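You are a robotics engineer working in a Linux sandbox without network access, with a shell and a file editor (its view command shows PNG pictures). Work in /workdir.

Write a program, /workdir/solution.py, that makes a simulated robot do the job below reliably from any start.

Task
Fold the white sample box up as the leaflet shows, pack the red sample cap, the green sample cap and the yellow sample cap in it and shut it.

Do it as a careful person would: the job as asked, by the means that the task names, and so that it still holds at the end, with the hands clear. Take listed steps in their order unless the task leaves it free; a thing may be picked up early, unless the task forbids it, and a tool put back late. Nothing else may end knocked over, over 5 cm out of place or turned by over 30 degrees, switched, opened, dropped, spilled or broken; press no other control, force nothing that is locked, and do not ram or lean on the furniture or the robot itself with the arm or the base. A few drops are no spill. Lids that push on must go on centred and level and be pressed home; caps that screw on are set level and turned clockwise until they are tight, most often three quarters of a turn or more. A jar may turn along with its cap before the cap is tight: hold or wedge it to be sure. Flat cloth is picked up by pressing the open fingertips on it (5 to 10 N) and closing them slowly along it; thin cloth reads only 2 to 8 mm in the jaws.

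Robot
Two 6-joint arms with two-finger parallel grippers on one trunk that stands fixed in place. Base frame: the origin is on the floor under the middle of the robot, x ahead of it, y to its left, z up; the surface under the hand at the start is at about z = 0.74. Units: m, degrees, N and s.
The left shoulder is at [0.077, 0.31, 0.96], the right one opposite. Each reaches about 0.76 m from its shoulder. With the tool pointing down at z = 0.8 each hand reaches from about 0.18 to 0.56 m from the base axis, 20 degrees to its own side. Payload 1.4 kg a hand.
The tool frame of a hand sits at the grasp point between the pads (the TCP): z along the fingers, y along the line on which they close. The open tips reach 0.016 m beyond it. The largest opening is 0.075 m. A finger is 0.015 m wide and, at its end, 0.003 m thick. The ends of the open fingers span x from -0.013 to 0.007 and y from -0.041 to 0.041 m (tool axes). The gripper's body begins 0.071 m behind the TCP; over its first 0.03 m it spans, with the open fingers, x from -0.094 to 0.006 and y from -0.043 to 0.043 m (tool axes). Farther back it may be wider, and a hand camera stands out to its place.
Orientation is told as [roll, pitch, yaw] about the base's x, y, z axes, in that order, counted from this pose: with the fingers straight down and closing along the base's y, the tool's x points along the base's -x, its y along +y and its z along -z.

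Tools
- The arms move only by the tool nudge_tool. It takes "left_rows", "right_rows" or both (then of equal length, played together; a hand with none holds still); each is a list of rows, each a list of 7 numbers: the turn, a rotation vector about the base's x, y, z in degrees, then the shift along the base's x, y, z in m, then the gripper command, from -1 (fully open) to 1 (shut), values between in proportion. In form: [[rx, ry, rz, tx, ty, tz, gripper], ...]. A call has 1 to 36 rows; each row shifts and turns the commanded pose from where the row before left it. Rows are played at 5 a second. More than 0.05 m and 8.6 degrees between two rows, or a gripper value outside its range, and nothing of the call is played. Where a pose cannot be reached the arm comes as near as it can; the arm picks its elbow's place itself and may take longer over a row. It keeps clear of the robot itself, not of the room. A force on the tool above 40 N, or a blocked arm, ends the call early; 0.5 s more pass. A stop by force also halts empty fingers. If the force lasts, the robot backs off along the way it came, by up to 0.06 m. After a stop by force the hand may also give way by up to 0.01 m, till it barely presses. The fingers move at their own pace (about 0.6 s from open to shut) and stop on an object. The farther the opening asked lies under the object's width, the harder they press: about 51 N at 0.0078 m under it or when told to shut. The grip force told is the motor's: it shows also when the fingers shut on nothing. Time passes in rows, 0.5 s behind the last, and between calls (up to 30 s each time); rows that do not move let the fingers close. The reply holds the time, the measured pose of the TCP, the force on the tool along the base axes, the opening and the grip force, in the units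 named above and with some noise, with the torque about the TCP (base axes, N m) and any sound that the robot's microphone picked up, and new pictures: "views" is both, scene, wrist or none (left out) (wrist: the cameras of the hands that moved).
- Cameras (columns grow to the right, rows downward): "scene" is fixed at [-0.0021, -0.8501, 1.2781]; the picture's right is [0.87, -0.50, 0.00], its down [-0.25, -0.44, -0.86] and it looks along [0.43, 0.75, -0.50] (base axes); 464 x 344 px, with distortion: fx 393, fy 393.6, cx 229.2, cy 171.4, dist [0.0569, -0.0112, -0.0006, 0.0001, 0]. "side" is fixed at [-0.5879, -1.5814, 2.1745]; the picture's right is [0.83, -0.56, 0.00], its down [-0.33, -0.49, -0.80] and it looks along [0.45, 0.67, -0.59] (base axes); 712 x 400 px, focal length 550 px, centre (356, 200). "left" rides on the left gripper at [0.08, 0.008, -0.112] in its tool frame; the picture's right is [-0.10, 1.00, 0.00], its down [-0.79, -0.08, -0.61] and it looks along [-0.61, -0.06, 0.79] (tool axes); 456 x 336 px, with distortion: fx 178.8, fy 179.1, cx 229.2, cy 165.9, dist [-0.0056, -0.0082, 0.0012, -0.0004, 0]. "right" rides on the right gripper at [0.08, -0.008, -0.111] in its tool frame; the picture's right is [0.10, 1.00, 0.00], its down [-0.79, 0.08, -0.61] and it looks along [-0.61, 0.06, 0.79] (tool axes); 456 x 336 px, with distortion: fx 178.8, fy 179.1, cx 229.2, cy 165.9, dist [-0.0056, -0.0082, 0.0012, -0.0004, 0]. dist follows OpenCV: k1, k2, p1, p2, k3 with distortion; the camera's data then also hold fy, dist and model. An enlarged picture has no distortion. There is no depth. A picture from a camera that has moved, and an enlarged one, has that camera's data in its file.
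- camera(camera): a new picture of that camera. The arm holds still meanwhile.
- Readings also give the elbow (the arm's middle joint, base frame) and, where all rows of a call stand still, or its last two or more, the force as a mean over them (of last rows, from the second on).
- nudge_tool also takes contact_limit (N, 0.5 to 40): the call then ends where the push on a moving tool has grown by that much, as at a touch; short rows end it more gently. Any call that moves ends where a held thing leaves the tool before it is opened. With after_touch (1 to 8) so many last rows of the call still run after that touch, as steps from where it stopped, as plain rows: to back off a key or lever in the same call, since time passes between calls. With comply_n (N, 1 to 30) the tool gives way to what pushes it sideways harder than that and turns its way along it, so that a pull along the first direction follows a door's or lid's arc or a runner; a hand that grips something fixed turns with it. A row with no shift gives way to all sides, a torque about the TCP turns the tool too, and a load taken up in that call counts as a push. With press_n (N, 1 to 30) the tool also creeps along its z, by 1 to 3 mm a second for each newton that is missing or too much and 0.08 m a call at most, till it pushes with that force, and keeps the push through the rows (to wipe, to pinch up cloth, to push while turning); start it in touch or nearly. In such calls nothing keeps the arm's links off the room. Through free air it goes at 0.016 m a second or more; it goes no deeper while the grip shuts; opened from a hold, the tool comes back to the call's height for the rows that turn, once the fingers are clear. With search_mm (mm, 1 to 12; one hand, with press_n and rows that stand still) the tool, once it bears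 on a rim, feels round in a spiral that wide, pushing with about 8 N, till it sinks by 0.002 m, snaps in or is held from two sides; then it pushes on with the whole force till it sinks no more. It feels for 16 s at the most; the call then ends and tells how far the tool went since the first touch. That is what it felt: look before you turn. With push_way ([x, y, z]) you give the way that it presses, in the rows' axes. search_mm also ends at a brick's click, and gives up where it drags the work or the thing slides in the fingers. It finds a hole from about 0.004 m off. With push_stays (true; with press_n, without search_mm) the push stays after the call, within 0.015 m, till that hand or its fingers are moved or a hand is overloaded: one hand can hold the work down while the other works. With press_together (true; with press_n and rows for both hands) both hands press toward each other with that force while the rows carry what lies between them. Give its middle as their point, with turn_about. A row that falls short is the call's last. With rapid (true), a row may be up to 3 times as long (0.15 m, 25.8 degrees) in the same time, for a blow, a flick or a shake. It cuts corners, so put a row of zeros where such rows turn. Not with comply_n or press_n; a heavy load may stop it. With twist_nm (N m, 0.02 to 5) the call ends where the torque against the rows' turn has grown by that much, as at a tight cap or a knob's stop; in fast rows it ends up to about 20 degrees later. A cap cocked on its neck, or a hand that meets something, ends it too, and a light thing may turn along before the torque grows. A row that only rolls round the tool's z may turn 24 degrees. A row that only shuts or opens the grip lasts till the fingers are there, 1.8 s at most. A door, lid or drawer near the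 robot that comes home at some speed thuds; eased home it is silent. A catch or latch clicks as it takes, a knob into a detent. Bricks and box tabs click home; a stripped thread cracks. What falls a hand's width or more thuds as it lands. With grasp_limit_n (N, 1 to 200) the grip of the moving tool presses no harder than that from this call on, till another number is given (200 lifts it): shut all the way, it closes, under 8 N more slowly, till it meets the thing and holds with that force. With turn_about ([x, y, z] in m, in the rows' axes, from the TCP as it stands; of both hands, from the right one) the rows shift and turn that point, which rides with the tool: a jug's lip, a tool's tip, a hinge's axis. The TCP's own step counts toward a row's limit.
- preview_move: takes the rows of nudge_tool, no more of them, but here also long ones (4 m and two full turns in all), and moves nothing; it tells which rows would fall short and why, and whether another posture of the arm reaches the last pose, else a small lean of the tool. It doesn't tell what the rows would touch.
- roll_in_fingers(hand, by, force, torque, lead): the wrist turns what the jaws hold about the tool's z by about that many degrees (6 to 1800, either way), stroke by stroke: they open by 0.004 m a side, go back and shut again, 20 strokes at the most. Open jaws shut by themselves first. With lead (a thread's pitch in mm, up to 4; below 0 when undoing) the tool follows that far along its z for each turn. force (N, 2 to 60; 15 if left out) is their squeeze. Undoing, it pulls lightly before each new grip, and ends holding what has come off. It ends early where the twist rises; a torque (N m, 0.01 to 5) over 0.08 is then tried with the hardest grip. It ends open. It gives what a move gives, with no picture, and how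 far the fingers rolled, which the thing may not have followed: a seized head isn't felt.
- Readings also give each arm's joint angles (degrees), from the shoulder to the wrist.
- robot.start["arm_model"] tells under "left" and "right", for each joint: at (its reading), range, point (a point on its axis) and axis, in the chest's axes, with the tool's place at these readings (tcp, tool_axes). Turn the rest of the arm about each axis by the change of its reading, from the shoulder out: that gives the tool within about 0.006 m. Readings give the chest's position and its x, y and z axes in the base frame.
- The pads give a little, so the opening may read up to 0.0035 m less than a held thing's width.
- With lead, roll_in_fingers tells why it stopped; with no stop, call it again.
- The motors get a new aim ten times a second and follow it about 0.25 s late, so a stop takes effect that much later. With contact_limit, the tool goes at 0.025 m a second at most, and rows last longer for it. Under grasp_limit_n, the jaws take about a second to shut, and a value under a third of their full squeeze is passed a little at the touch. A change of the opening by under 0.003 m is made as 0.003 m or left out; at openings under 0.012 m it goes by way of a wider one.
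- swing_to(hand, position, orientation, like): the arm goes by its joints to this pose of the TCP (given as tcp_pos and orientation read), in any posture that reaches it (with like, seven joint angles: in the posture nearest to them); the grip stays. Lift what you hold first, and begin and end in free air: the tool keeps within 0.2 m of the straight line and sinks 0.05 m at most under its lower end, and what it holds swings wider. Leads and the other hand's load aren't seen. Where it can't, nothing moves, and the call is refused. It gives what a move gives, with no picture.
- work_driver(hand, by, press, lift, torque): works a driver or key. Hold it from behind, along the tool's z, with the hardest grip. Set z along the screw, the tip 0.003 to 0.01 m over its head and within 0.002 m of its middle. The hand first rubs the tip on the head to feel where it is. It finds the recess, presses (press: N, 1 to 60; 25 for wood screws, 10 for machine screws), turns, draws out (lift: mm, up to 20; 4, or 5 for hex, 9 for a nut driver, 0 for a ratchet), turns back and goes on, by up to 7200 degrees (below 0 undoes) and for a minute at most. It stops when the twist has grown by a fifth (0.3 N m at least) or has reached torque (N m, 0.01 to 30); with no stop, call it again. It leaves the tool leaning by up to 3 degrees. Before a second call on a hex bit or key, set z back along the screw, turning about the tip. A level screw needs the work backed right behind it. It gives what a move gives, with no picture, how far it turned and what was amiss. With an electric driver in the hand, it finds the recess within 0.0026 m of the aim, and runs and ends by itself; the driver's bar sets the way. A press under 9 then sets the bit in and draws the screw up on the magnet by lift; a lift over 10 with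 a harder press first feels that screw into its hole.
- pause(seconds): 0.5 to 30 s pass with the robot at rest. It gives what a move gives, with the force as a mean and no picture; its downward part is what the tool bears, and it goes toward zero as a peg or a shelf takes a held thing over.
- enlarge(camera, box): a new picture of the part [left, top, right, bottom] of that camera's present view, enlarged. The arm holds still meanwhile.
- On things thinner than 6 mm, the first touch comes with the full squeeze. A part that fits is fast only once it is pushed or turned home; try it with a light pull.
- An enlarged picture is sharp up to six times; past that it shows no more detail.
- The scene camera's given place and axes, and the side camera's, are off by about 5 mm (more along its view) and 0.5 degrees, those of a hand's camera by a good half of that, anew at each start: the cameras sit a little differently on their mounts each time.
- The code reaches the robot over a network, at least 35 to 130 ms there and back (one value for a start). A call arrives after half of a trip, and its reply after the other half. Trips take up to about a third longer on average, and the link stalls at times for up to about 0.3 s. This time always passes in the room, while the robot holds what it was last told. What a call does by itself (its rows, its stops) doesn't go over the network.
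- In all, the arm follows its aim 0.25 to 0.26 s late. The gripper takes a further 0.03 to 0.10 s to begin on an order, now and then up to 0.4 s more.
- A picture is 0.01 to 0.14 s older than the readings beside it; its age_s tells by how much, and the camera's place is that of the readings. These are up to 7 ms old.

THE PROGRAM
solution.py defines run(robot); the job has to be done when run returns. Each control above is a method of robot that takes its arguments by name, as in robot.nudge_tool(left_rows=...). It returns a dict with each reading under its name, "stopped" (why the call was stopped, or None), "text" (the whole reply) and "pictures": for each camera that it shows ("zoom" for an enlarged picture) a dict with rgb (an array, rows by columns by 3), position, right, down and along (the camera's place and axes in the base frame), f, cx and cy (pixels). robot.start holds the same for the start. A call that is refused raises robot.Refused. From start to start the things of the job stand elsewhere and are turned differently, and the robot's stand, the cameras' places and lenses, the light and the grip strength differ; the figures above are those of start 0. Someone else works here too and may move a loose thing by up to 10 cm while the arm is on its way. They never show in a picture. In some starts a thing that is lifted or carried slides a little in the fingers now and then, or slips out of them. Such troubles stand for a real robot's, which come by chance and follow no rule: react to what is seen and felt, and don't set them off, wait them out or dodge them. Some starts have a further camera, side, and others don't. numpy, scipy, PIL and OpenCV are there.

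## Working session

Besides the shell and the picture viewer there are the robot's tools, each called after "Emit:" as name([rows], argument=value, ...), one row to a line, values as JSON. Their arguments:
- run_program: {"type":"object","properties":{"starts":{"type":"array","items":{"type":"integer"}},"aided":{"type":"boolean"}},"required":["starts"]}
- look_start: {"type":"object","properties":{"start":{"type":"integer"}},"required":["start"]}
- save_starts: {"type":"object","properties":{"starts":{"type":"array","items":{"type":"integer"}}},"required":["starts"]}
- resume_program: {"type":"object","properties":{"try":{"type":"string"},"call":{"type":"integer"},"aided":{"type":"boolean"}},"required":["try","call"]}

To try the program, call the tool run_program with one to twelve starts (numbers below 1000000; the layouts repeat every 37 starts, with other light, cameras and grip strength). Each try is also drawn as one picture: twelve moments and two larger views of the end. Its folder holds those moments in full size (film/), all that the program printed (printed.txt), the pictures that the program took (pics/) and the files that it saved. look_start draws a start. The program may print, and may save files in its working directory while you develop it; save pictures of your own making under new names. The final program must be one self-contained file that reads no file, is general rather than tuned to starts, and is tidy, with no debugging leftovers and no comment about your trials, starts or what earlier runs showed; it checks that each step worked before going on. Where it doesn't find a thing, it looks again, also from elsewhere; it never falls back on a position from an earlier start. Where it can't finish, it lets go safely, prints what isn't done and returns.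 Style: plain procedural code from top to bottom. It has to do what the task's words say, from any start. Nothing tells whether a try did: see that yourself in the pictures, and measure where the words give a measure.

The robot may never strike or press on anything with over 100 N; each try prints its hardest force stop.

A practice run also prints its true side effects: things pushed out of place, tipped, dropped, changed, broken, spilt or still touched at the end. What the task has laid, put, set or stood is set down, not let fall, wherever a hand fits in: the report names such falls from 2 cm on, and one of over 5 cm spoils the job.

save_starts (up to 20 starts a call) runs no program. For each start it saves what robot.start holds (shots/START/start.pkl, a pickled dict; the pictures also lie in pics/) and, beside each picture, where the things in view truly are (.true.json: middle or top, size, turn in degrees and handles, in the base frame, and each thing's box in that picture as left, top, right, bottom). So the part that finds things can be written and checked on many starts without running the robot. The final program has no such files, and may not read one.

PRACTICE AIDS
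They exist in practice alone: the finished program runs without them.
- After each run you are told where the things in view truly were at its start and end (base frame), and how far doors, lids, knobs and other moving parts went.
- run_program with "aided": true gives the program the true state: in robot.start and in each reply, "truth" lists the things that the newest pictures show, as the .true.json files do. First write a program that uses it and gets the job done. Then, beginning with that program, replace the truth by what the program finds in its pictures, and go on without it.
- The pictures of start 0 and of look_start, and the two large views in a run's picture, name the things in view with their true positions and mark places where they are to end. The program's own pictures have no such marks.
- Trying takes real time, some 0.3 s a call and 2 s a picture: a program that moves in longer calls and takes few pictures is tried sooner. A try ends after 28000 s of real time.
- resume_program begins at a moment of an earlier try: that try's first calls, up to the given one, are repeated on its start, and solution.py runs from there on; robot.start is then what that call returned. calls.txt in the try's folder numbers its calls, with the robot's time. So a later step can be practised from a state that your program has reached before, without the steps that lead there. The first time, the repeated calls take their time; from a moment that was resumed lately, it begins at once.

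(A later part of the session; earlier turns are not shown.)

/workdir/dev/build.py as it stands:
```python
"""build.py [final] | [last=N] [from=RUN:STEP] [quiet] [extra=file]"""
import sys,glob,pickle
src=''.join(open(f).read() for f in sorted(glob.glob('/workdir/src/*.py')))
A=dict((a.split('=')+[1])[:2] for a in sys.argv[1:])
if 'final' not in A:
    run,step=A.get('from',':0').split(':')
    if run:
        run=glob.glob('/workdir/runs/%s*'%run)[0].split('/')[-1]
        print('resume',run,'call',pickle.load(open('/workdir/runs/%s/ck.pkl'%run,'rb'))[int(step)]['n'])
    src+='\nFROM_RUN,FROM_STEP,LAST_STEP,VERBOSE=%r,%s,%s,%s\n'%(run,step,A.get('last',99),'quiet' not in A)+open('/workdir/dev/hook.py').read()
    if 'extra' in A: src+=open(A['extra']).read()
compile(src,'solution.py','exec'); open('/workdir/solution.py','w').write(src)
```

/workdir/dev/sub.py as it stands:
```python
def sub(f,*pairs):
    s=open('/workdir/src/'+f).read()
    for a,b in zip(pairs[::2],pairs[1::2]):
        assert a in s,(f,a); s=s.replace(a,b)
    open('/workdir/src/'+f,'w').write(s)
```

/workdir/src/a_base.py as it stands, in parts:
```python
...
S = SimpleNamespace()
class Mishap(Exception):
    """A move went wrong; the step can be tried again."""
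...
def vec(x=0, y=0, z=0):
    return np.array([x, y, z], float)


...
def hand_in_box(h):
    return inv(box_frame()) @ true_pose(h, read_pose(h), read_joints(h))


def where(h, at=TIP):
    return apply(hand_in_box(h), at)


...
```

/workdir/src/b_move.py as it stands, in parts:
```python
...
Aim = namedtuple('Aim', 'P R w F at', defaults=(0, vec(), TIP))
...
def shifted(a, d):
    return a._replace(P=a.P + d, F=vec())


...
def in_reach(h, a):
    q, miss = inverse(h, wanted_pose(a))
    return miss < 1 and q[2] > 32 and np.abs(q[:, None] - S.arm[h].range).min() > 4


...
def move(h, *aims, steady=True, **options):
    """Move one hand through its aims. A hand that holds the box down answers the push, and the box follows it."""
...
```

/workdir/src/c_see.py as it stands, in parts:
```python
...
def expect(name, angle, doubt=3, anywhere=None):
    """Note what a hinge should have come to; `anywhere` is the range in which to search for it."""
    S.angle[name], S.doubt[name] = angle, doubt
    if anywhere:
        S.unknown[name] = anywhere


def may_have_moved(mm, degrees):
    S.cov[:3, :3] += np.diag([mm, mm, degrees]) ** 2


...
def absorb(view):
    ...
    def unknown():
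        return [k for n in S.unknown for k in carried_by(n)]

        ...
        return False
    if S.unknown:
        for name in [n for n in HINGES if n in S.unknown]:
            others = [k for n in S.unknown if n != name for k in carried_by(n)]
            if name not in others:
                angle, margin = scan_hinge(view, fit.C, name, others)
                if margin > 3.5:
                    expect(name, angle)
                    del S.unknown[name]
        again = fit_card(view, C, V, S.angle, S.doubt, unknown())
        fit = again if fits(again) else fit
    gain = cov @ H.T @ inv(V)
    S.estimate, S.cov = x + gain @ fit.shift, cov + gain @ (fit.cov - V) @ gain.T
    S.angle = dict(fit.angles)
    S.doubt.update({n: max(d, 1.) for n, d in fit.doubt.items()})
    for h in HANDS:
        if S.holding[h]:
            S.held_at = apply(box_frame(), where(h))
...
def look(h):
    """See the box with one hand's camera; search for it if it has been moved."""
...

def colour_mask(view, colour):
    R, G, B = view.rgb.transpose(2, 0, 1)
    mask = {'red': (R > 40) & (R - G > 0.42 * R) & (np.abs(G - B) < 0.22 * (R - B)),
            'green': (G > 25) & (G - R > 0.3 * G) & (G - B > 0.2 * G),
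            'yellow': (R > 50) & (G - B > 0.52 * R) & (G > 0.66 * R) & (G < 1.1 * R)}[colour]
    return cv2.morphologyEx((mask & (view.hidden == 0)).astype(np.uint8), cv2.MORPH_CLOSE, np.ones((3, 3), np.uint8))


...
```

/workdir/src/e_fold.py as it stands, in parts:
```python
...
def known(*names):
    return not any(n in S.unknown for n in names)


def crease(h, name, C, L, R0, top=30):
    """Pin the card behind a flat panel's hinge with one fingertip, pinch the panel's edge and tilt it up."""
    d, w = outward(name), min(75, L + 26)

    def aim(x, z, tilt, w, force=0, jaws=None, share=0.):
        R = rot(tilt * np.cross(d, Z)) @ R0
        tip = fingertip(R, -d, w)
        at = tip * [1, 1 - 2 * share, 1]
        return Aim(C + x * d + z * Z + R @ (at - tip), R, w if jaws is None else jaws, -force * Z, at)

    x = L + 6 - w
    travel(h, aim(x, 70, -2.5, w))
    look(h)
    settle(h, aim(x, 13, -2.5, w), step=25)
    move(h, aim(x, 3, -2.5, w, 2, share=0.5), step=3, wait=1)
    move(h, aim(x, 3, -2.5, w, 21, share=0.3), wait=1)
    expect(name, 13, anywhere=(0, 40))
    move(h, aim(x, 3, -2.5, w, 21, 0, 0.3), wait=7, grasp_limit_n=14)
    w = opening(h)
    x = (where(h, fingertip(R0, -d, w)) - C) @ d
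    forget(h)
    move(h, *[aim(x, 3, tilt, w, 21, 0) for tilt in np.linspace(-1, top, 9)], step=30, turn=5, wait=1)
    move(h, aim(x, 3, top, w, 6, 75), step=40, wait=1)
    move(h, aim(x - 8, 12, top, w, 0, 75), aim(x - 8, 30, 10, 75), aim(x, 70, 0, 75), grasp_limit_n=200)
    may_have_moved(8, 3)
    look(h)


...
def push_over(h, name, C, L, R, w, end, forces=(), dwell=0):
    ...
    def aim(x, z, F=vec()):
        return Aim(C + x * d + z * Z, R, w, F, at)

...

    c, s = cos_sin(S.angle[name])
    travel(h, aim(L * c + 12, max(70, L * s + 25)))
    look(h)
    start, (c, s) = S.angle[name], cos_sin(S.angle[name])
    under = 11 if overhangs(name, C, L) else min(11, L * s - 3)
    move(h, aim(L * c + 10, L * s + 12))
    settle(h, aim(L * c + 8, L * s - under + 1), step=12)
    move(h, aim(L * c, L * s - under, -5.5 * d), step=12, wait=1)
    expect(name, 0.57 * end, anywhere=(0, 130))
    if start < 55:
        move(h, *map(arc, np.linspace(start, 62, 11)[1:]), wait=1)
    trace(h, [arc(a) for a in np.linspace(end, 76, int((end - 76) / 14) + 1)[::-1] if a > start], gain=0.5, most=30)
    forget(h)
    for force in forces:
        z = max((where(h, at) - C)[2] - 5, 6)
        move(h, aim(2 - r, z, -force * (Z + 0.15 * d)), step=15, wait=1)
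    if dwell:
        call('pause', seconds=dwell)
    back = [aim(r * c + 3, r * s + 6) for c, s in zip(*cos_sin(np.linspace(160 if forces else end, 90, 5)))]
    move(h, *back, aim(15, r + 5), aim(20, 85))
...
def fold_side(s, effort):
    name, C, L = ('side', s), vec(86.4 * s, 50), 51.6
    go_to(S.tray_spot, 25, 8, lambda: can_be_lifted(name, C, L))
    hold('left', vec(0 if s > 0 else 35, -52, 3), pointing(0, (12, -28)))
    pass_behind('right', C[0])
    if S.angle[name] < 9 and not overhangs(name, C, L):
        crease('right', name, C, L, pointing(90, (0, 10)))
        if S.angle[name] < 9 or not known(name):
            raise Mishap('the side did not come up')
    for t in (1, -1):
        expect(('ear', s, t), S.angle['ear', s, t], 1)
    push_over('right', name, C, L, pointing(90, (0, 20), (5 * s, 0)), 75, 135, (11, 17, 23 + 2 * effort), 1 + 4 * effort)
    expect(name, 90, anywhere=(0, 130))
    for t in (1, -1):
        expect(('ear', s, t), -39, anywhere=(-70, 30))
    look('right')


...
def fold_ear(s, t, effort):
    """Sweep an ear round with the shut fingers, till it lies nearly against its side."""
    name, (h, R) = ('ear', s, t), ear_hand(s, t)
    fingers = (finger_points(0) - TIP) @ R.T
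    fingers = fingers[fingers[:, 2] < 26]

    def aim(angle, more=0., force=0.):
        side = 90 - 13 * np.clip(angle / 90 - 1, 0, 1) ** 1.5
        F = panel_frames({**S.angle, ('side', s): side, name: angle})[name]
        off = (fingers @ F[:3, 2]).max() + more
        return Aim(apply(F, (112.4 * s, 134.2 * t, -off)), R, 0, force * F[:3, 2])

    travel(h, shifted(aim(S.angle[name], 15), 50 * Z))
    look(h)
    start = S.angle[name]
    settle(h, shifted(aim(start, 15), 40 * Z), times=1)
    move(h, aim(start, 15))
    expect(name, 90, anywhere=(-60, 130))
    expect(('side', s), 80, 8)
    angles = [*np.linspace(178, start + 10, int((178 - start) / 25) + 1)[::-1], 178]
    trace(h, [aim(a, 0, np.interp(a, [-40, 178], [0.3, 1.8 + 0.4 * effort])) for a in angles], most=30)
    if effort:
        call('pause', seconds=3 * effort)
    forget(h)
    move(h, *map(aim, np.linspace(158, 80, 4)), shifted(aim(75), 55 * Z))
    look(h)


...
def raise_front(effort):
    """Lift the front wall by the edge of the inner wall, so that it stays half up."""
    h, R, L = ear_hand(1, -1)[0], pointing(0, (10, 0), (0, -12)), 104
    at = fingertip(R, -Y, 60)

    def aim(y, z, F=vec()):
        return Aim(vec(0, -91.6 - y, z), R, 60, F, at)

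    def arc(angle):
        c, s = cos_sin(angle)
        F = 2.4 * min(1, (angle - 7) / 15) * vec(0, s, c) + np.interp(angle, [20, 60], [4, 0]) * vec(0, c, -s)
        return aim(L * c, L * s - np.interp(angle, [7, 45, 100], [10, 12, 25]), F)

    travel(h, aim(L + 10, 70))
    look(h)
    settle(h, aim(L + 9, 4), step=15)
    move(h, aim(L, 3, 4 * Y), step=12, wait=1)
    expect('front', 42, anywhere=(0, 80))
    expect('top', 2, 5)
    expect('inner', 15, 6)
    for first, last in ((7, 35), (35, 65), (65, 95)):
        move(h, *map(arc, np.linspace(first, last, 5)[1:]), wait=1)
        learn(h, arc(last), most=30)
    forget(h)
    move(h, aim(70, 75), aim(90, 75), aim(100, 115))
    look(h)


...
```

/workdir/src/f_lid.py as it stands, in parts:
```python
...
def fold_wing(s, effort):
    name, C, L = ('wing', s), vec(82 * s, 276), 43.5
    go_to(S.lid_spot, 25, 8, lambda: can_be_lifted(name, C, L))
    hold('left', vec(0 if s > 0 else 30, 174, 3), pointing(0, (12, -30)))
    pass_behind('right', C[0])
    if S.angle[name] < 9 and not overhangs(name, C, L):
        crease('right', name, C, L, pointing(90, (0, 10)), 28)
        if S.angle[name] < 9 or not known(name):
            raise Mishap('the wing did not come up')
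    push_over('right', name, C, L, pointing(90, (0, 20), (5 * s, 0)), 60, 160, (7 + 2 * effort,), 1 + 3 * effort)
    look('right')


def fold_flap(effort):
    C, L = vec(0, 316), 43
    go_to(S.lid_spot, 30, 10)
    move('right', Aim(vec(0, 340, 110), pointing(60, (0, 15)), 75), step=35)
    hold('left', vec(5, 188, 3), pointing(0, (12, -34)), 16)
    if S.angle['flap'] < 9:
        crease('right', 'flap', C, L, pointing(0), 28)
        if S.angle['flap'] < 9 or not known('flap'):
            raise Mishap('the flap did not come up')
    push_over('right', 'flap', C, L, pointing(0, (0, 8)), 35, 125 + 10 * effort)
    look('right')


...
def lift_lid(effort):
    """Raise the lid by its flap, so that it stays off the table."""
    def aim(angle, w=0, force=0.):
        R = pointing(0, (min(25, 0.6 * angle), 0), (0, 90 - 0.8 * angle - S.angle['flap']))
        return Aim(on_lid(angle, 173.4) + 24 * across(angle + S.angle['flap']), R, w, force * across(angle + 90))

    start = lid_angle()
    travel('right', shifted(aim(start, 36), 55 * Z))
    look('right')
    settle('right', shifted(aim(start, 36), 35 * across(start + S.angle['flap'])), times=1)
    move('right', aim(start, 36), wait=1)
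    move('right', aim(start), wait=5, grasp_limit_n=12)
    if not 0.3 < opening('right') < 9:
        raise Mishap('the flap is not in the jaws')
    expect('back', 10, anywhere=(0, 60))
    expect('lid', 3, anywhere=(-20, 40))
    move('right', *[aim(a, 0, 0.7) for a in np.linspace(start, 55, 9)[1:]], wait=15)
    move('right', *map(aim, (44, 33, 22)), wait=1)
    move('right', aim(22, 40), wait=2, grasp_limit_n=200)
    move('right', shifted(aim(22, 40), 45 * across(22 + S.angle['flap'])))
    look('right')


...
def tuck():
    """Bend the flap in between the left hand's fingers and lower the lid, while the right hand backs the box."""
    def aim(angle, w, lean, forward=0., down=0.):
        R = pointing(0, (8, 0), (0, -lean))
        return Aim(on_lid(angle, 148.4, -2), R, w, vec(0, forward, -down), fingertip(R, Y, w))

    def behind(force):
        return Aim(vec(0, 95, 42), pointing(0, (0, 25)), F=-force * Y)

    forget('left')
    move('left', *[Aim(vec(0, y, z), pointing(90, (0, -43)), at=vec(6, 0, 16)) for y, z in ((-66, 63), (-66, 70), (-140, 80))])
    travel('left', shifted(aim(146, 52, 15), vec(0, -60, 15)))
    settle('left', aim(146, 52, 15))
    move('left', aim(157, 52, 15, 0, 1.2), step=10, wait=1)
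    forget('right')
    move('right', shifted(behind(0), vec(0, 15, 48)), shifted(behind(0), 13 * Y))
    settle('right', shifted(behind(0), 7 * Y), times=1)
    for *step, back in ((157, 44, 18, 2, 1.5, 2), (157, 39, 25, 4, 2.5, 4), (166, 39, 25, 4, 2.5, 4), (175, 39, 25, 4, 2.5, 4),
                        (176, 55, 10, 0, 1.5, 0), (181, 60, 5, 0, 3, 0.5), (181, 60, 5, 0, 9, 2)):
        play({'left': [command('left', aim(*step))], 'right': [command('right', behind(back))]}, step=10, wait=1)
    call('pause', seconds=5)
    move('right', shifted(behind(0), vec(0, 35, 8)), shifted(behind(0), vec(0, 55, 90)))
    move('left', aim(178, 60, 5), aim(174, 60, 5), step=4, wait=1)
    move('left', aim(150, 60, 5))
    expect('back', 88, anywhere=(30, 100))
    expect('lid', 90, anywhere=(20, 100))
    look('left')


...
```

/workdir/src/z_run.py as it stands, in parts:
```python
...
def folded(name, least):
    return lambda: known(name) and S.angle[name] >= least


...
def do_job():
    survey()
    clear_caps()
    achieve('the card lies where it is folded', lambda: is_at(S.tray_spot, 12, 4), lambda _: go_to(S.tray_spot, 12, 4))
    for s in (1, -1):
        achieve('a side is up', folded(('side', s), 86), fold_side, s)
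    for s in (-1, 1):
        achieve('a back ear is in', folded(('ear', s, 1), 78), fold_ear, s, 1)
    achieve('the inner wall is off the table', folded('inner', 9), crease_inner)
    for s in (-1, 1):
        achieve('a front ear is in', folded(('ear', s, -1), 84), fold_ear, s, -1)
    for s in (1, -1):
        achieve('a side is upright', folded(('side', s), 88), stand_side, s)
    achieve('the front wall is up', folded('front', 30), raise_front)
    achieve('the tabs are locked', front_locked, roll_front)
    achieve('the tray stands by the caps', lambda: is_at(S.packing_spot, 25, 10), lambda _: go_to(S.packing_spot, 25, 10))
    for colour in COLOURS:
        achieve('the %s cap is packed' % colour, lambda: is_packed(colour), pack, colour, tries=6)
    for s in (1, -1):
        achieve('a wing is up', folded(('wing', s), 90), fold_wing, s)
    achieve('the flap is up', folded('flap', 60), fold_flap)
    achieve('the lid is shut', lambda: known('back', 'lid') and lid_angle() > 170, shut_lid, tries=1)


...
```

View /workdir/pics/m.png

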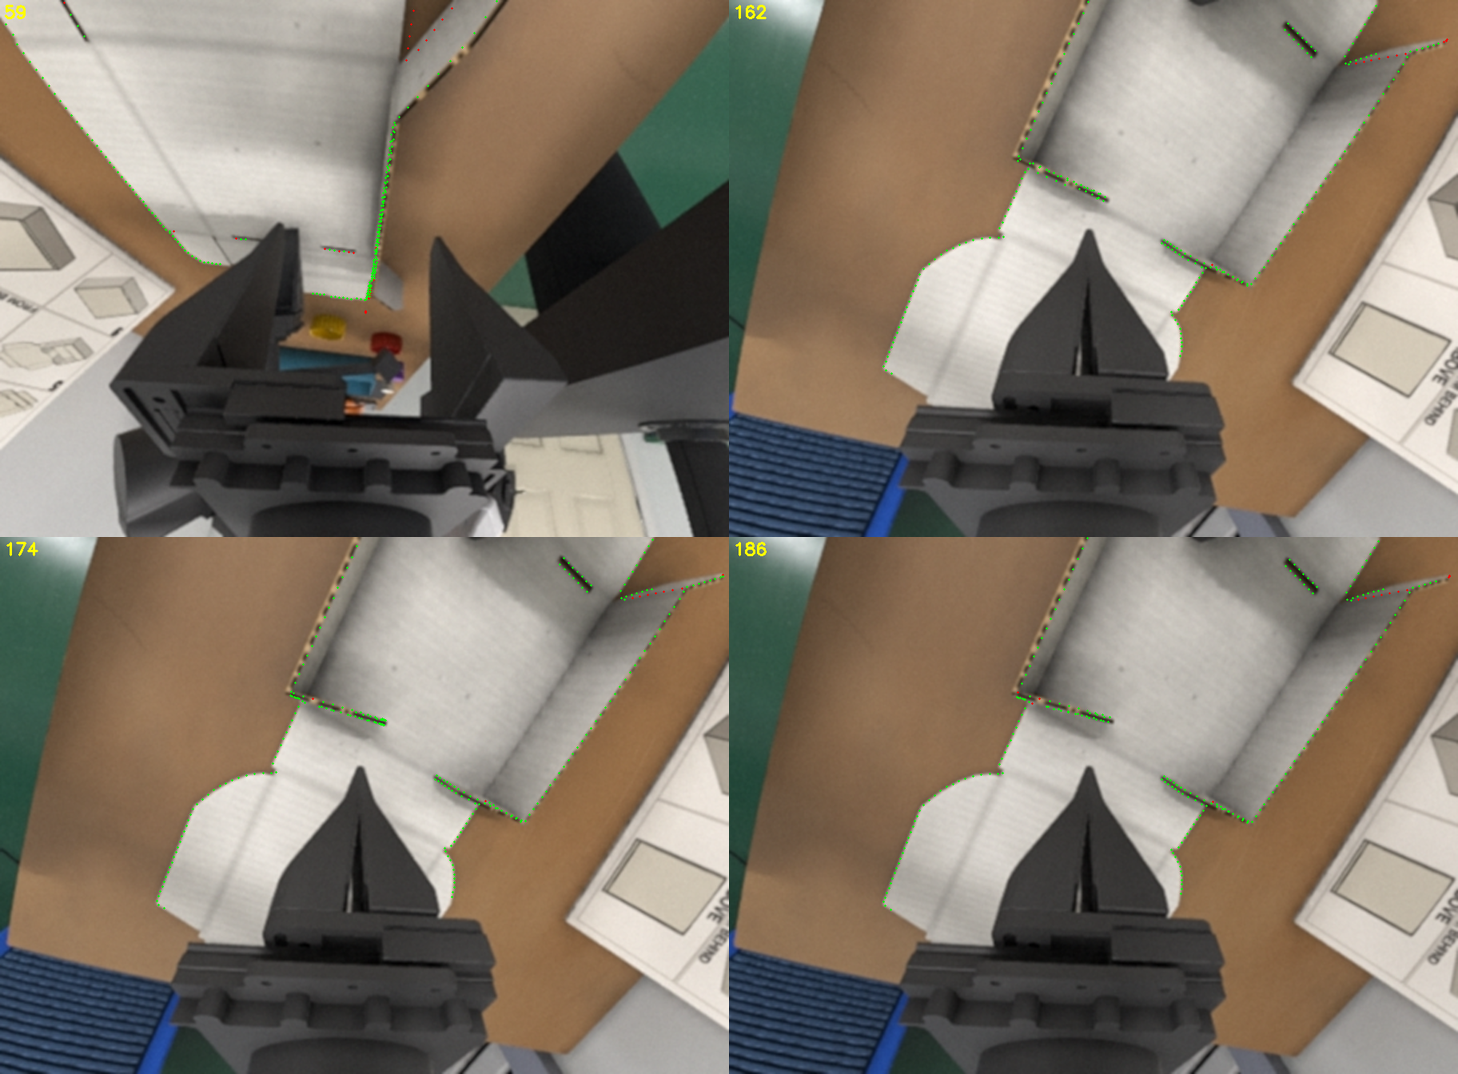

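```bash
cd /workdir; python3 - <<'E'
exec(open('dev/sub.py').read())
sub('c_see.py','''def colour_mask(''','''def inspect(h):
    """Look at the box until all its folds are known, from higher up and from the sides if need be."""
    a = Aim(where(h), hand_in_box(h)[:3, :3], S.sent[h][1])
    look(h)
    for d in (vec(0, 0, 40), vec(45, 0, 55), vec(-45, 0, 55)):
        if S.unknown and in_reach(h, shifted(a, d)):
            move(h, shifted(a, d), step=30, wait=1)
            look(h)
    if S.unknown:
        raise Mishap('not all folds are seen')


def colour_mask(''')
sub('e_fold.py','''    move(h, aim(L * c, L * s - under, -5.5 * d), step=12, wait=1)
    expect(name, 0.57 * end, anywhere=(0, 130))
    if start < 55:
''','''    expect(name, 0.57 * end, anywhere=(0, 130))
    if start < 55:
        move(h, aim(L * c, L * s - under, -5.5 * d), step=12, wait=1)
''',
'''    may_have_moved(8, 3)
    look(h)''','''    may_have_moved(8, 3)
    inspect(h)''',
'''        expect(('ear', s, t), -39, anywhere=(-70, 30))
    look('right')''','''        expect(('ear', s, t), -39, anywhere=(-70, 30))
    inspect('right')''',
'''shifted(aim(75), 55 * Z))
    look(h)''','''shifted(aim(75), 55 * Z))
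    inspect(h)''',
'''aim(100, 115))
    look(h)''','''aim(100, 115))
    inspect(h)''',
'''            del S.unknown[name]
    look(h)''','''            del S.unknown[name]
    inspect(h)''',
"if S.angle[name] < 9 or not known(name):","if S.angle[name] < 9:")
sub('f_lid.py',"if S.angle[name] < 9 or not known(name):","if S.angle[name] < 9:","if S.angle['flap'] < 9 or not known('flap'):","if S.angle['flap'] < 9:",
"1 + 3 * effort)\n    look('right')","1 + 3 * effort)\n    inspect('right')","125 + 10 * effort)\n    look('right')","125 + 10 * effort)\n    inspect('right')",
"S.angle['flap'])))\n    look('right')","S.angle['flap'])))\n    inspect('right')","anywhere=(20, 100))\n    look('left')","anywhere=(20, 100))\n    inspect('left')")
sub('z_run.py',"folded(('side', s), 86)","folded(('side', s), 84)")
E
python3 dev/build.py last=14
```

```text
(no output)
```

Emit:
run_program(starts=[2], aided=true)

```text
start 2: the program ran to its end; ended at 488 s after 294 calls; force stops 0; side effects: none; picture: runs/076_start2/film.png
truly, at the start (base frame, m): white sample box middle [0.409, -0.18, 0.741], turned 172.0 degrees; red sample cap middle [0.278, 0.177, 0.753], turned 145.0 degrees; white sample box inside top [0.409, -0.182, 0.743], turned 172.0 degrees; green sample cap middle [0.496, 0.147, 0.753], turned 28.0 degrees; yellow sample cap middle [0.381, 0.129, 0.753], turned 1.0 degrees; white sample box right side middle [0.298, -0.164, 0.741], turned to 0.0 degrees (shut 90.0, open 0.0); white sample box right front ear middle [0.315, -0.048, 0.741], turned to -0.0 degrees (shut 90.0, open 0.0); white sample box front wall middle [0.426, -0.064, 0.741], turned to -0.0 degrees (shut 90.0, open 0.0); white sample box right back ear middle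 [0.282, -0.28, 0.741], turned to 0.0 degrees (shut 90.0, open 0.0); purple paste jar middle [0.235, 0.345, 0.759], turned -90.0 degrees; white sample box inner wall middle [0.434, -0.007, 0.741], turned to 0.0 degrees (shut 90.0, open 0.0); white sample box wall top middle [0.43, -0.035, 0.741], turned to -0.0 degrees (shut 90.0, open 0.0); white sample box back wall middle [0.393, -0.296, 0.741], turned to -0.0 degrees (shut 90.0, open 0.0); white sample box left side middle [0.52, -0.196, 0.741], turned to 0.0 degrees (shut 90.0, open 0.0); teal box middle [0.42, 0.43, 0.767], turned -90.0 degrees; white sample box left front ear middle [0.537, -0.08, 0.741], turned to -0.0 degrees (shut 90.0, open 0.0)
truly, at the end (base frame, m): white sample box middle [0.408, -0.202, 0.742], turned 174.0 degrees; red sample cap middle [0.278, 0.177, 0.753], turned 145.0 degrees; white sample box inside top [0.408, -0.203, 0.743], turned 174.0 degrees; green sample cap middle [0.496, 0.147, 0.753], turned 28.0 degrees; yellow sample cap middle [0.381, 0.129, 0.753], turned 1.0 degrees; white sample box right front ear middle [0.313, -0.079, 0.764], turned to -37.4 degrees (shut 90.0, open 0.0); white sample box right lid wing middle [0.282, -0.422, 0.742], turned to 0.0 degrees (shut 90.0, open 0.0); white sample box right back ear middle [0.337, -0.281, 0.771], turned to 93.3 degrees (shut 90.0, open 0.0); white sample box lid middle [0.383, -0.43, 0.741], turned to 0.0 degrees (shut 90.0, open 0.0); white sample box back wall middle [0.395, -0.318, 0.741], turned to -0.0 degrees (shut 90.0, open 0.0); white sample box inner wall middle [0.426, -0.029, 0.748], turned to 9.8 degrees (shut 90.0, open 0.0); white sample box wall top middle [0.423, -0.056, 0.742], turned to 4.1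 degrees (shut 90.0, open 0.0); white sample box right side middle [0.318, -0.192, 0.767], turned to 82.4 degrees (shut 90.0, open 0.0); white sample box front wall middle [0.42, -0.085, 0.742], turned to 0.0 degrees (shut 90.0, open 0.0); white sample box left back ear middle [0.46, -0.298, 0.771], turned to 85.8 degrees (shut 90.0, open 0.0); white sample box lid flap middle [0.372, -0.536, 0.742], turned to 0.0 degrees (shut 90.0, open 0.0)
truly, parts that move: white sample box right side turns from 90 (shut) to 0 (open) degrees: 0 at the start, 0 to 160.4 on the way, 82.4 at the end; white sample box right front ear turns from 90 (shut) to 0 (open) degrees: -0 at the start, -76.2 to -0 on the way, -37.4 at the end; white sample box front wall turns from 90 (shut) to 0 (open) degrees: -0 at the start, -0.1 to -0 on the way, 0 at the end; white sample box right back ear turns from 90 (shut) to 0 (open) degrees: 0 at the start, -76.1 to 172 on the way, 93.3 at the end; white sample box inner wall turns from 90 (shut) to 0 (open) degrees: 0 at the start, 0 to 29.9 on the way, 9.8 at the end; white sample box wall top turns from 90 (shut) to 0 (open) degrees: -0 at the start, -0 to 17 on the way, 4.1 at the end; white sample box back wall turns from 90 (shut) to 0 (open) degrees: -0 at the start, -0 to -0 on the way, -0 at the end; white sample box left side turns from 90 (shut) to 0 (open) degrees: 0 at the start, 0 to 160.7 on the way, 81.7 at the end
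h, approached as far as the a row 2 (row 2: the arm is stretched; short by 0.01 m and 0.0 degrees)
#245 REACH fold_ear/travel left hand out of reach, approached as far as the a row 19 (row 19: the arm is stretched; short by 0.031 m and 3.0 degrees)
#246 REACH fold_ear/travel left hand out of reach, approached as far as the a row 1 (row 1: the arm is stretched; short by 0.03 m and 3.0 degrees)
#247 REACH fold_ear/travel left hand out of reach, approached as far as the a row 1 (row 1: the arm is stretched; short by 0.027 m and 3.0 degrees)
#249 REACH fold_ear/settle left hand out of reach, approached as far as the a row 1 (row 1: the arm is stretched; short by 0.01 m and 1.0 degrees)
#250 REACH fold_ear/settle left hand out of reach, approached as far as the a row 1 (row 1: the arm is stretched; short by 0.019 m and 2.0 degrees)
#251 REACH fold_ear/settle left hand out of reach, approached as far as the a row 1 (row 1: the arm is stretched; short by 0.028 m and 2.0 degrees)
#252 REACH fold_ear/settle left hand out of reach, approached as far as the a row 1 (row 1: the arm is stretched; short by 0.025 m and 2.0 degrees)
Trouble before a front ear is in: the left hand is held up
#271 REACH fold_ear/travel left hand out of reach, approached as far as the a row 19 (row 19: the arm is stretched; short by 0.034 m and 4.0 degrees)
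#272 REACH fold_ear/travel left hand out of reach, approached as far as the a row 1 (row 1: the arm is stretched; short by 0.033 m and 4.0 degrees)
#273 REACH fold_ear/travel left hand out of reach, approached as far as the a row 1 (row 1: the arm is stretched; short by 0.032 m and 3.0 degrees)
#275 REACH fold_ear/settle left hand out of reach, approached as far as the a row 1 (row 1: the arm is stretched; short by 0.01 m and 1.0 degrees)
#276 REACH fold_ear/settle left hand out of reach, approached as far as the a row 1 (row 1: the arm is stretched; short by 0.021 m and 2.0 degrees)
#277 REACH fold_ear/settle left hand out of reach, approached as far as the a row 1 (row 1: the arm is stretched; short by 0.032 m and 3.0 degrees)
#278 REACH fold_ear/settle left hand out of reach, approached as far as the a row 1 (row 1: the arm is stretched; short by 0.029 m and 3.0 degrees)
Trouble before a front ear is in: the left hand is held up
8@183 a front ear is in x4: box 408,-203,174 (408,-202,174) rs=83 ls=82 rfe=-38 rbe=94 lfe=-40 lbe=86 wt=0(4) iw=15(10)
The job is not finished: could not see to it that a front ear is in
calls 294 clock 487.4
```

```bash
cd /workdir; cat > dev/lg.sh <<'E'
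#!/bin/bash
# lg.sh RUN from to : log lines between two call numbers
awk -v a=$2 -v b=$3 '{ if (match($0,/#[0-9]+/)) n=substr($0,RSTART+1,RLENGTH-1)+0; if (n>=a && n<=b) print }' /workdir/runs/$1*/log.txt | sed 's/  */ /g; s/\. / /g; s/\.\]/]/g; s/\[ /[/g' | cut -c1-${4:-150}
E
chmod +x dev/lg.sh; grep -v REACH runs/076_start2/printed.txt | head -20; dev/lg.sh 076 160 200
```

```text
edge 180 right -550 [ 402. -175.  180.] [402.  30. 180.] box 410,-181,172 (409,-180,172) {'red': [280.0, 176.0], 'green': [502.0, 148.0], 'yellow': [387.0, 130.0]}
1@8 the caps are out of the way x0: box 410,-181,172 (409,-180,172)
2@8 the card lies where it is folded x1: box 403,-175,177 (402,-173,177)
3@24 a side is up x1: box 407,-173,179 (406,-173,180) rs=88 rfe=-39 rbe=-36
#76 STOP fold_side/crease stopped in row 10 (right hand): the arm was blocked (hand on something outside); the comma
Trouble before a side is up: stopped in row 10 (right hand): the arm was blocked (hand on something outside); the commanded pose is now the measured one
4@60 a side is up x2: box 403,-178,177 (403,-177,177) rs=88 ls=95 rfe=-38 rbe=-38 lfe=-43 lbe=-42
5@113 a back ear is in x1: box 402,-179,177 (403,-177,177) rs=88 ls=83 rfe=-38 rbe=-38 lfe=-43 lbe=87
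6@129 a back ear is in x1: box 402,-178,177 (403,-177,177) rs=83 ls=83 rfe=-38 rbe=95 lfe=-43 lbe=87
7@145 the inner wall is off the table x3: box 409,-202,174 (409,-202,174) rs=82 ls=83 rfe=-38 rbe=95 lfe=-43(-34) lbe=87 wt=0(4) iw=14(10)
Trouble before a front ear is in: an arm cannot get to where it is wanted
Trouble before a front ear is in: the left hand is held up
Trouble before a front ear is in: the left hand is held up
Trouble before a front ear is in: the left hand is held up
8@183 a front ear is in x4: box 408,-203,174 (408,-202,174) rs=83 ls=82 rfe=-38 rbe=94 lfe=-40 lbe=86 wt=0(4) iw=15(10)
The job is not finished: could not see to it that a front ear is in
calls 294 clock 487.4
 #160 crease_inner/crease/travel r [-47 -168 72] w75 F[-1 -0 -0]
#161 SEE r crease_inner/crease/look ok 102/1.00 box 403,-181,177 (403,-181,177) rs=82 ls=84 rfe=-38 rbe=95 lfe=-43 lbe=87 wt=0(3) iw=6(4)
 #162 crease_inner/crease/settle r [-48 -169 18] w75 F[1 1 1]
 lag r [2.6 0.3 -5.5] aim [-45 -131 13]
 #163 crease_inner/crease/settle r [-44 -166 8] w75 F[-0 -1 0]
 lag r [-1.5 -2.4 3.3] aim [-45 -131 13]
 #164 crease_inner/crease r [-45 -168 -0] w75 F[-1 0 2]
 #165 crease_inner/crease r [-44 -168 -3] w74 F[0 1 20]
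 #166 crease_inner/crease r [-44 -168 -3] w68 F[0 0 20]
 #167 crease_inner/crease r [-50 -157 12] w45 F[1 -1 20]
 #168 crease_inner/crease r [-57 -167 27] w74 F[-1 -1 6]
 #169 crease_inner/crease r [-46 -171 75] w75 F[2 2 0]
#170 SEE r crease_inner/crease/inspect/look ok 88/0.92 box 411,-187,173 (410,-189,173) rs=82 ls=83(80) rfe=-38 rbe=95 lfe=-43(-28) lbe=87 wt=0(3) iw=5
 #171 crease_inner r [-2 -99 120] w0 F[-1 -1 -0]
 #172 crease_inner/crease/travel r [45 -168 73] w75 F[1 1 -0]
#173 SEE r crease_inner/crease/look ok 181/0.92 box 411,-190,173 (410,-189,173) rs=82 ls=83(80) rfe=-38 rbe=95 lfe=-43(-28) lbe=87 wt=0(3) iw=6
 #174 crease_inner/crease/settle r [44 -170 18] w75 F[-0 -0 1]
 lag r [0.6 1.5 -5.8] aim [45 -131 13]
 #175 crease_inner/crease/settle r [45 -168 10] w75 F[1 0 -1]
 lag r [-0.2 -0.4 1.7] aim [45 -131 13]
 #176 crease_inner/crease r [44 -168 0] w75 F[0 1 2]
 #177 crease_inner/crease r [45 -168 -3] w75 F[0 1 20]
 #178 crease_inner/crease r [45 -168 -3] w67 F[-1 -2 20]
 #179 crease_inner/crease r [45 -163 16] w53 F[0 -2 17]
 #180 crease_inner/crease r [43 -170 25] w74 F[0 -3 4]
 #181 crease_inner/crease r [44 -172 75] w75 F[1 1 -0]
#182 SEE r crease_inner/crease/inspect/look ok 135/0.91 box 409,-202,174 (409,-202,174) rs=82 ls=83 rfe=-38 rbe=95 lfe=-43(-34) lbe=87 wt=0(4) iw=14(1
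 #183 crease_inner r [-2 -98 120] w0 F[-0 -0 0]
7@145 the inner wall is off the table x3: box 409,-202,174 (409,-202,174) rs=82 ls=83 rfe=-38 rbe=95 lfe=-43(-34) lbe=87 wt=0(4) iw=14(10)
==== step 8 call 183 a front ear is in
 #184 fold_ear/ear_hand/hold/travel r [-2 32 78] w0 F[1 0 -0]
#185 SEE r fold_ear/ear_hand/hold/look ok 221/0.83 box 409,-203,174 (409,-202,174) rs=82 ls=83 rfe=-38 rbe=95 lfe=-43(-34) lbe=87 wt=0(4) iw=15
 #186 fold_ear/ear_hand/hold r [-3 31 17] w0 F[0 1 1]
 #187 fold_ear/ear_hand/hold r [-2 32 4] w0 F[-0 -1 -0]
 #188 fold_ear/ear_hand/hold r [-2 35 1] w0 F[0 -0 15]
#189 REACH fold_ear/travel left hand out of reach, approached as far as the a row 18 (row 18: the arm is stretched; short by 0.011 m and 1.0 degrees)
 #189 fold_ear/travel l [-132 -116 95] w0 F[0 -0 0]
#190 REACH fold_ear/travel left hand out of reach, approached as far as the a row 1 (row 1: the arm is stretched; short by 0.042 m and 5.0 degrees)
 #190 fold_ear/travel l [-132 -115 95] w0 F[1 0 0]
#191 REACH fold_ear/travel left hand out of reach, approached as far as the a row 1 (row 1: the arm is stretched; short by 0.043 m and 5.0 degrees)
 #191 fold_ear/travel l [-133 -114 95] w0 F[-1 0 1]
#192 REACH fold_ear/travel left hand out of reach, approached as far as the a row 1 (row 1: the arm is stretched; short by 0.042 m and 5.0 degrees)
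 #192 fold_ear/travel l [-134 -113 94] w0 F[0 -0 0]
#193 SEE l fold_ear/look ok 67/0.74 box 408,-204,174 (409,-202,174) rs=82 ls=83 rfe=-38 rbe=95 lfe=-43(-34) lbe=87 wt=0(4) iw=15(10)
#194 REACH fold_ear/settle left hand out of reach, approached as far as the a row 1 (row 1: the arm is stretched; short by 0.011 m and 1.0 degrees)
 #194 fold_ear/settle l [-134 -114 92] w0 F[1 -2 -0] r [-2 34 1] w0 F[0 -1 15]
#195 REACH fold_ear/settle left hand out of reach, approached as far as the a row 1 (row 1: the arm is stretched; short by 0.021 m and 2.0 degrees)
 #195 fold_ear/settle l [-134 -113 91] w0 F[0 -0 1] r [-2 34 1] w0 F[-0 -2 15]
#196 REACH fold_ear/settle left hand out of reach, approached as far as the a row 1 (row 1: the arm is stretched; short by 0.03 m and 3.0 degrees)
 #196 fold_ear/settle l [-134 -112 89] w0 F[-0 0 0] r [-2 34 1] w0 F[1 -0 15]
#197 REACH fold_ear/settle left hand out of reach, approached as far as the a row 1 (row 1: the arm is stretched; short by 0.039 m and 4.0 degrees)
 #197 fold_ear/settle l [-134 -110 88] w0 F[1 -0 0] r [-2 34 1] w0 F[-1 1 15]
 #198 recover/back_off l [-129 -105 89] w0 F[-1 0 0]
 #199 recover/back_off l [-128 -106 99] w0 F[0 0 -1]
 #200 recover/back_off r [-3 33 4] w0 F[-1 -0 -0]
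```

```bash
cd /workdir; dev/lg.sh 076 66 77; dev/lg.sh 076 145 159;  dev/lg.sh 076 35 45; cat dev/ops.py | head -120
```

```text
 #66 fold_side/hold l [39 -59 -0] w0 F[-1 -1 18]
 #67 fold_side/pass_behind l [38 -60 -0] w0 F[0 -2 16] r [45 113 98] w75 F[1 0 -1]
 #68 fold_side/pass_behind l [38 -59 -0] w0 F[1 -2 17] r [-43 112 99] w75 F[2 -1 1]
 #69 fold_side/crease/travel r [-106 50 69] w75 F[1 0 1]
#70 SEE r fold_side/crease/look ok 145/0.96 box 407,-174,179 (406,-174,180) rs=88 rfe=-39 rbe=-37
 #71 fold_side/crease/settle l [38 -58 -0] w0 F[-0 -1 17] r [-108 51 13] w75 F[0 1 1]
 lag r [1.4 -0.5 -0.9] aim [-69 50 13]
 #72 fold_side/crease/settle l [38 -58 -0] w0 F[-0 -1 17] r [-105 50 10] w75 F[-1 -0 0]
 lag r [-1.2 0.5 0.7] aim [-69 50 13]
 #73 fold_side/crease l [38 -58 -0] w0 F[1 -1 17] r [-103 50 3] w75 F[1 -0 5]
 #74 fold_side/crease l [38 -58 -0] w0 F[1 0 15] r [-103 51 1] w74 F[4 -0 22]
 #75 fold_side/crease l [38 -58 -0] w0 F[-1 -1 16] r [-106 50 0] w61 F[-1 -0 21]
#76 STOP fold_side/crease stopped in row 10 (right hand): the arm was blocked (hand on something outside); the comma
 #76 fold_side/crease l [35 -52 6] w0 F[-0 -1 2] r [-107 51 20] w44 F[-1 -1 -2]
 #77 recover/back_off l [36 -54 4] w0 F[-1 -0 -0]
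#145 SEE r fold_ear/inspect/look ok 219/0.94 box 402,-178,177 (403,-177,177) rs=83 ls=83 rfe=-38 rbe=95 lfe=-43 lbe=87
6@129 a back ear is in x1: box 402,-178,177 (403,-177,177) rs=83 ls=83 rfe=-38 rbe=95 lfe=-43 lbe=87
==== step 7 call 145 the inner wall is off the table
 #146 crease_inner/park/release l [36 -49 88] w0 F[1 0 -1]
 #147 crease_inner/park/travel l [146 -549 205] w75 F[1 0 0]
 #148 crease_inner/crease/travel r [42 -170 73] w75 F[1 -0 0]
#149 SEE r crease_inner/crease/look ok 161/0.99 box 403,-179,177 (403,-177,177) rs=82 ls=83 rfe=-38 rbe=95 lfe=-43 lbe=87
 #150 crease_inner/crease/settle r [43 -170 16] w75 F[0 1 -0]
 lag r [2.2 1.7 -4.3] aim [45 -131 13]
 #151 crease_inner/crease/settle r [44 -168 11] w75 F[0 -1 -0]
 lag r [0.8 -0 0 ] aim [45 -131 13]
 #152 crease_inner/crease r [45 -168 0] w75 F[0 0 3]
 #153 crease_inner/crease r [45 -168 -2] w75 F[-0 -1 21]
 #154 crease_inner/crease r [45 -167 -2] w68 F[-0 -0 20]
 #155 crease_inner/crease r [45 -159 15] w53 F[1 -2 19]
 #156 crease_inner/crease r [44 -168 24] w75 F[1 -1 4]
 #157 crease_inner/crease r [43 -171 73] w75 F[3 1 0]
#158 SEE r crease_inner/crease/inspect/look ok 154/0.99 box 403,-182,177 (403,-181,177) rs=82 ls=84 rfe=-38 rbe=95 lfe=-43 lbe=87 wt=0(3) iw=7(4)
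 #159 crease_inner r [-4 -100 120] w0 F[-2 -1 0]
 #35 fold_side/crease/settle l [5 -59 -0] w0 F[1 -3 16] r [108 51 10] w75 F[-0 -1 -1]
 lag r [-1.4 -1.1 1.5] aim [69 50 13]
 #36 fold_side/crease l [5 -59 -0] w0 F[0 -1 16] r [108 50 3] w75 F[-0 -0 6]
 #37 fold_side/crease l [5 -59 -0] w0 F[0 -0 16] r [111 51 1] w75 F[-1 0 25]
 #38 fold_side/crease l [5 -59 -1] w0 F[1 -2 16] r [110 50 1] w64 F[2 1 25]
 #39 fold_side/crease l [5 -59 -1] w0 F[-1 -2 18] r [103 51 18] w55 F[2 -1 18]
 #40 fold_side/crease l [5 -59 -0] w0 F[-0 -1 17] r [116 51 25] w74 F[2 -0 7]
 #41 fold_side/crease l [5 -59 -0] w0 F[1 -1 18] r [115 49 69] w75 F[-1 -1 -0]
#42 SEE r fold_side/crease/inspect/look ok 128/0.98 box 403,-173,177 (403,-173,177) rs=13
 #43 fold_side/push_over/travel r [111 50 73] w75 F[-1 0 0]
#44 SEE r fold_side/push_over/look ok 136/0.93 box 404,-173,177 (403,-173,177) rs=13
 #45 fold_side/push_over l [5 -57 -0] w0 F[1 -1 17] r [110 51 27] w75 F[1 1 0]
UP=np.array([0,0,1.])
def other(h): return 'left' if h=='right' else 'right'
def reset(h): st['b'+h]=np.zeros(3); st['w'+h]=np.zeros(3)
def aim(h,P,R,F=(0,0,0),w=0,at=TIP,wc=None):
    p,Rr,g=tp(h,P,R,F,w,at,wc)
    return p+st.get('b'+h,0),rv(st.get('w'+h,np.zeros(3)))@Rr,g
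def learn(h,P,R,at=TIP,mask=(1,1,1),cap=0.08,rot=True,gain=1):
    e=(np.array(P,float)-tipnow(h,at)); 
    b=st.get('b'+h,0)+gain*st['B']@(e*mask)/1000
    if rot:
        Rm=read_pose(S['r'],h)[1]; w=gain*np.degrees(Rot.from_matrix(R@Rm.T).as_rotvec())
        st['w'+h]=st.get('w'+h,0)+w; b=b-np.cross(np.radians(w),R@at)
    st['b'+h]=b*min(1,cap/np.linalg.norm(b)); return e
def settle(h,P,R,w=0,at=TIP,tol=1.5,v=0.025,n=3):
    for i in range(n):
        move(**{h:[aim(h,P,R,w=w,at=at)]},v=v,hold=1)
        e=learn(h,P,R,at,gain=1 if i==0 else 0.7)
        if np.linalg.norm(e)<tol: break
def hold(h,P,R,N=18,side=(0,0),w=0):
    reset(h)
    travel(**{h:tp(h,(P[0],P[1],P[2]+75),R,w=w)})
    move(**{h:[tp(h,(P[0],P[1],P[2]+8),R,w=w)]},v=0.025)
    st['hold'+h]=(P,R,w,N)
    move(**{h:[tp(h,P,R,(0,0,-2),w)]},v=0.004,hold=1)
    move(**{h:[holdpose(h,side)]},v=0.025,hold=1); sh('hold',h)
    st['hp'+h]=W(*tipnow(h)); st['hc']=st['c'].copy()
def holdpose(h,side):
    P,R,w,N=st['hold'+h]; p0=tp(h,P,R,w=w)[0]
    while True:
        out=tp(h,P,R,(*side[:2],-N),w)
        if np.linalg.norm(out[0]-p0)<0.118 or N<8: return out
        N-=1
def follow(h):
    d=W(*tipnow(h))-st['hp'+h]; d[2]=0; st['c']=st['c']+d; st['hp'+h]=st['hp'+h]+d
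def unhold(h,up=90):
    P,R,w,N=st['hold'+h]
    move(**{h:[tp(h,P,R,w=w),tp(h,(P[0],P[1],up),R,w=w)]},v=0.025); st['hold'+h]=None
def pinch(h,C,d,L,R,top=30,N=24,Q=16):
    C=np.array([*C,0.]); d=np.array([*d,0.]); B=st['B']
    def pose(x,z,a,w,F=0,wc=None,f=0):
        Rr=B@rv(a*np.cross(d,UP))@B.T@R; at=finger(R,-d,w)
        p=W(*(C+x*d+z*UP))-Rr@at
        return (*loaded(h,p,Rr,[0,0,-F],at*[1,1-2*f,1]),gw(w if wc is None else wc))
    w0=min(75,L+26); x=L+6-w0; a=-2.5
    travel(**{h:pose(x,70,a,w0)})
    move(**{h:[pose(x,10,a,w0)]},v=0.025)
    move(**{h:[pose(x,3,a,w0,2,f=.5)]},v=0.003,hold=1)
    move(**{h:[pose(x,3,a,w0,N,f=.3)]},v=0.02,hold=1); sh('down',h)
    move(**{h:[pose(x,3,a,w0,N,0,f=.3)]},hold=7,extra=dict(grasp_limit_n=Q)); sh('close',h)
    w=S['r'][h+'_gripper_width']*1000; x=(tipnow(h,finger(R,-d,w))-C)@d
    move(**{h:[pose(x,3,a,w-max(a,0)*0.1,N,0) for a in np.linspace(-1,top,9)]},wv=5,v=0.03,hold=1); sh('lift',h)
    ok=S['r'][h+'_grasp_force']>3
    move(**{h:[pose(x,3,top,w,6,75)]},v=0.04,hold=1)
    move(**{h:[pose(x-8,12,top,w,0,75),pose(x-8,30,10,75)]},v=0.02,extra=dict(grasp_limit_n=200))
    return ok
def fold(h,C,d,L,R,end,k=0.0032,jam=0,w=60,pre=5):
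    C=np.array([*C,1.5]); d=np.array([*d,0.]); o=other(h); at=finger(R,d,w); reset(h); r=L-9
    def pose(x,z,F=(0,0,0)): return aim(h,C+x*d+(z-1.5)*UP,R,F,w,at)
    travel(**{h:pose(L+12,60)})
    settle(h,C+(L+10)*d+6*UP,R,w,at,v=0.02,n=2)
    move(**{h:[pose(L+8,0,-2*UP)]},v=0.006,hold=1); sh('tbl',h)
    move(**{h:[pose(L,0,-2*UP-(pre+1.5)*d),pose(L,0,-0.5*UP-pre*d)],o:[holdpose(o,0.7*pre*d)]},v=0.012,hold=1); sh('pre',h); follow(o)
    def wp(th):
        c,s=cs(th); n=-s*d+c*UP; e=c*d+s*UP; M=k*(0.45*th+12)*min(1,th/15)+jam*np.interp(th,[135,145,160],[0,0.33,0.6])
        if th<=80: P=C+L*e-1.5*n-np.interp(th,[35,75],[0,L-r])*UP; F=M/L*1000*n-e*np.interp(th,[35,70],[pre,0])
        else: P=C+r*e-2.5*n; F=M/r*1000*(n+np.interp(th,[130,150],[0,-0.2])*e)
        return P,R,w,at,F
    T=[10,22,35,50,65,80,95,110,125,137]+list(np.arange(144,end,7 if jam else 12))+[end,end]
    trace(h,[wp(t) for t in T],o,show=(1,3,len(T)-1),cap=0.04); sh('over',h); reset(h)
    move(**{h:[aim(h,wp(a)[0]+3*UP,R,(0,0,0),w,at) for a in np.linspace(end-15,95,5)]+[pose(12,r+5),pose(16,80)],o:[holdpose(o,(0,0))]},v=0.02); return loc('back')
def earpt(sx,sy,ths,phi,s,r,off):
    c,sn=cs(ths); e=np.array([sx*c,0,sn]); n=np.array([-sx*sn,0,c]); Y=np.array([0,sy,0.])
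    c,sn=cs(phi); u=c*Y+sn*n; m=-sn*Y+c*n
    return np.array([sx*86.4,sy*88.2,1.5])+s*e+r*u-off*m,m
def ear(h,sx,sy,ths,R,phi0=0,end=158,s=28,r=44,give=9):
    reset(h); o=other(h)
    def pt(phi,off=7): return earpt(sx,sy,ths+give*cs(phi)[0]*np.clip((phi-phi0)/25,0,1),phi,s,r,off)
    def pose(phi,off=7,up=0): return aim(h,pt(phi,off)[0]+[0,0,up],R)
    travel(**{h:pose(phi0,22,up=55)}); move(**{h:[pose(phi0,22,up=55)]},hold=3)
    move(**{h:[pose(phi0,22)]},v=0.02)
    trace(h,[(pt(a)[0],R,0,TIP,np.interp(a,[phi0,end],[0.3,1.4])*pt(a)[1]) for a in np.linspace(phi0,end,10)],o,cap=0.03,show=(9,)); reset(h)
    move(**{h:[pose(a) for a in np.linspace(end-15,70,4)]+[pose(60,up=55)]},v=0.02); return loc('back')
def drag(T,c1,yaw1,N=6):
    for h,(P,R) in T.items():
        if st.get('hold'+h) is None: hold(h,P,R,N)
    c0=st['c'].copy(); y0=np.degrees(np.arctan2(st['B'][1,0],st['B'][0,0])); dy=(yaw1-y0+180)%360-180
    p0={h:W(*T[h][0]) for h in T}; st['c']=np.array([*c1,0.74]); st['B']=Rz(yaw1); D={h:W(*T[h][0])-p0[h] for h in T}; L={h:[] for h in T}
    for t in np.linspace(0,1,6):
        st['c']=c0+t*(np.array([*c1,0.74])-c0); st['B']=Rz(y0+t*dy)
        for h,(P,R) in T.items(): L[h].append(tp(h,P,R,0.35*N*D[h]/np.linalg.norm(D[h])@st['B']-N*UP))
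    move(**L,v=0.012,wv=3,hold=1)
    for h in T: sh('dragged',h)
    move(**{h:[tp(h,P,R,-N*UP),tp(h,P,R),tp(h,(P[0],P[1],90),R)] for h,(P,R) in T.items()},v=0.02); loc('drag')
    for h in T: st['hold'+h]=None
def park(*H):
    travel(**{h:(np.array([0.27,0.4 if h=='left' else -0.4,0.96]),R0,S['grip'][h]) for h in H})
def plowfront(h,R,z0=3,L=104,w=60):
    C=np.array([0,-91.6,0.]); d=np.array([0,-1.,0]); o=other(h); at=finger(R,d,w); reset(h)
    def pt(x,z): return C+x*d+z*UP
    def pose(x,z,F=(0,0,0)): return aim(h,pt(x,z),R,F,w,at)
    travel(**{h:pose(L+10,50)})
    settle(h,pt(L+9,z0),R,w,at,v=0.012,n=2)
    move(**{h:[pose(L,z0,-4*d)],o:[holdpose(o,3*d)]},v=0.012,hold=1); sh('pre',h); follow(o)
    def arc(th):
        c,s=cs(th); n=-s*d+c*UP; e=c*d+s*UP
        return L*c,L*s-np.interp(th,[7,45,100],[10,12,25]),2.4*n*min(1,(th-7)/15)-e*np.interp(th,[20,60],[4,0])
    T=[7,35,65,95]
    for a,b in zip(T,T[1:]):
        P=[pose(*arc(t)) for t in np.linspace(a,b,5)[1:]]; x,z,F=arc(b)
        move(**{h:P,o:[holdpose(o,-0.8*F)]},v=0.02,hold=1); follow(o)
        e=learn(h,pt(x,z),R,at,cap=0.03); loc('%d %s'%(b,e.round(0)),upd=False)
    reset(h); move(**{h:[pose(70,75),pose(90,75),pose(95,110)],o:[holdpose(o,(0,0))]},v=0.02); return loc('back')
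def trace(h,path,o=None,gain=0.7,cap=0.05,lim=25,show=()):
    E=[]
    for i,(P,R,w,at,F) in enumerate(path):
        kw={h:[aim(h,P,R,F,w,at)]}
        if o: kw[o]=[holdpose(o,-0.8*np.array(F,float))]
        move(**kw,v=0.015,wv=5,hold=1)
        if o: follow(o)
        e=learn(h,P,R,at,cap=cap,gain=gain); print(*e.round(0).astype(int),sep=',',end=' ')
```

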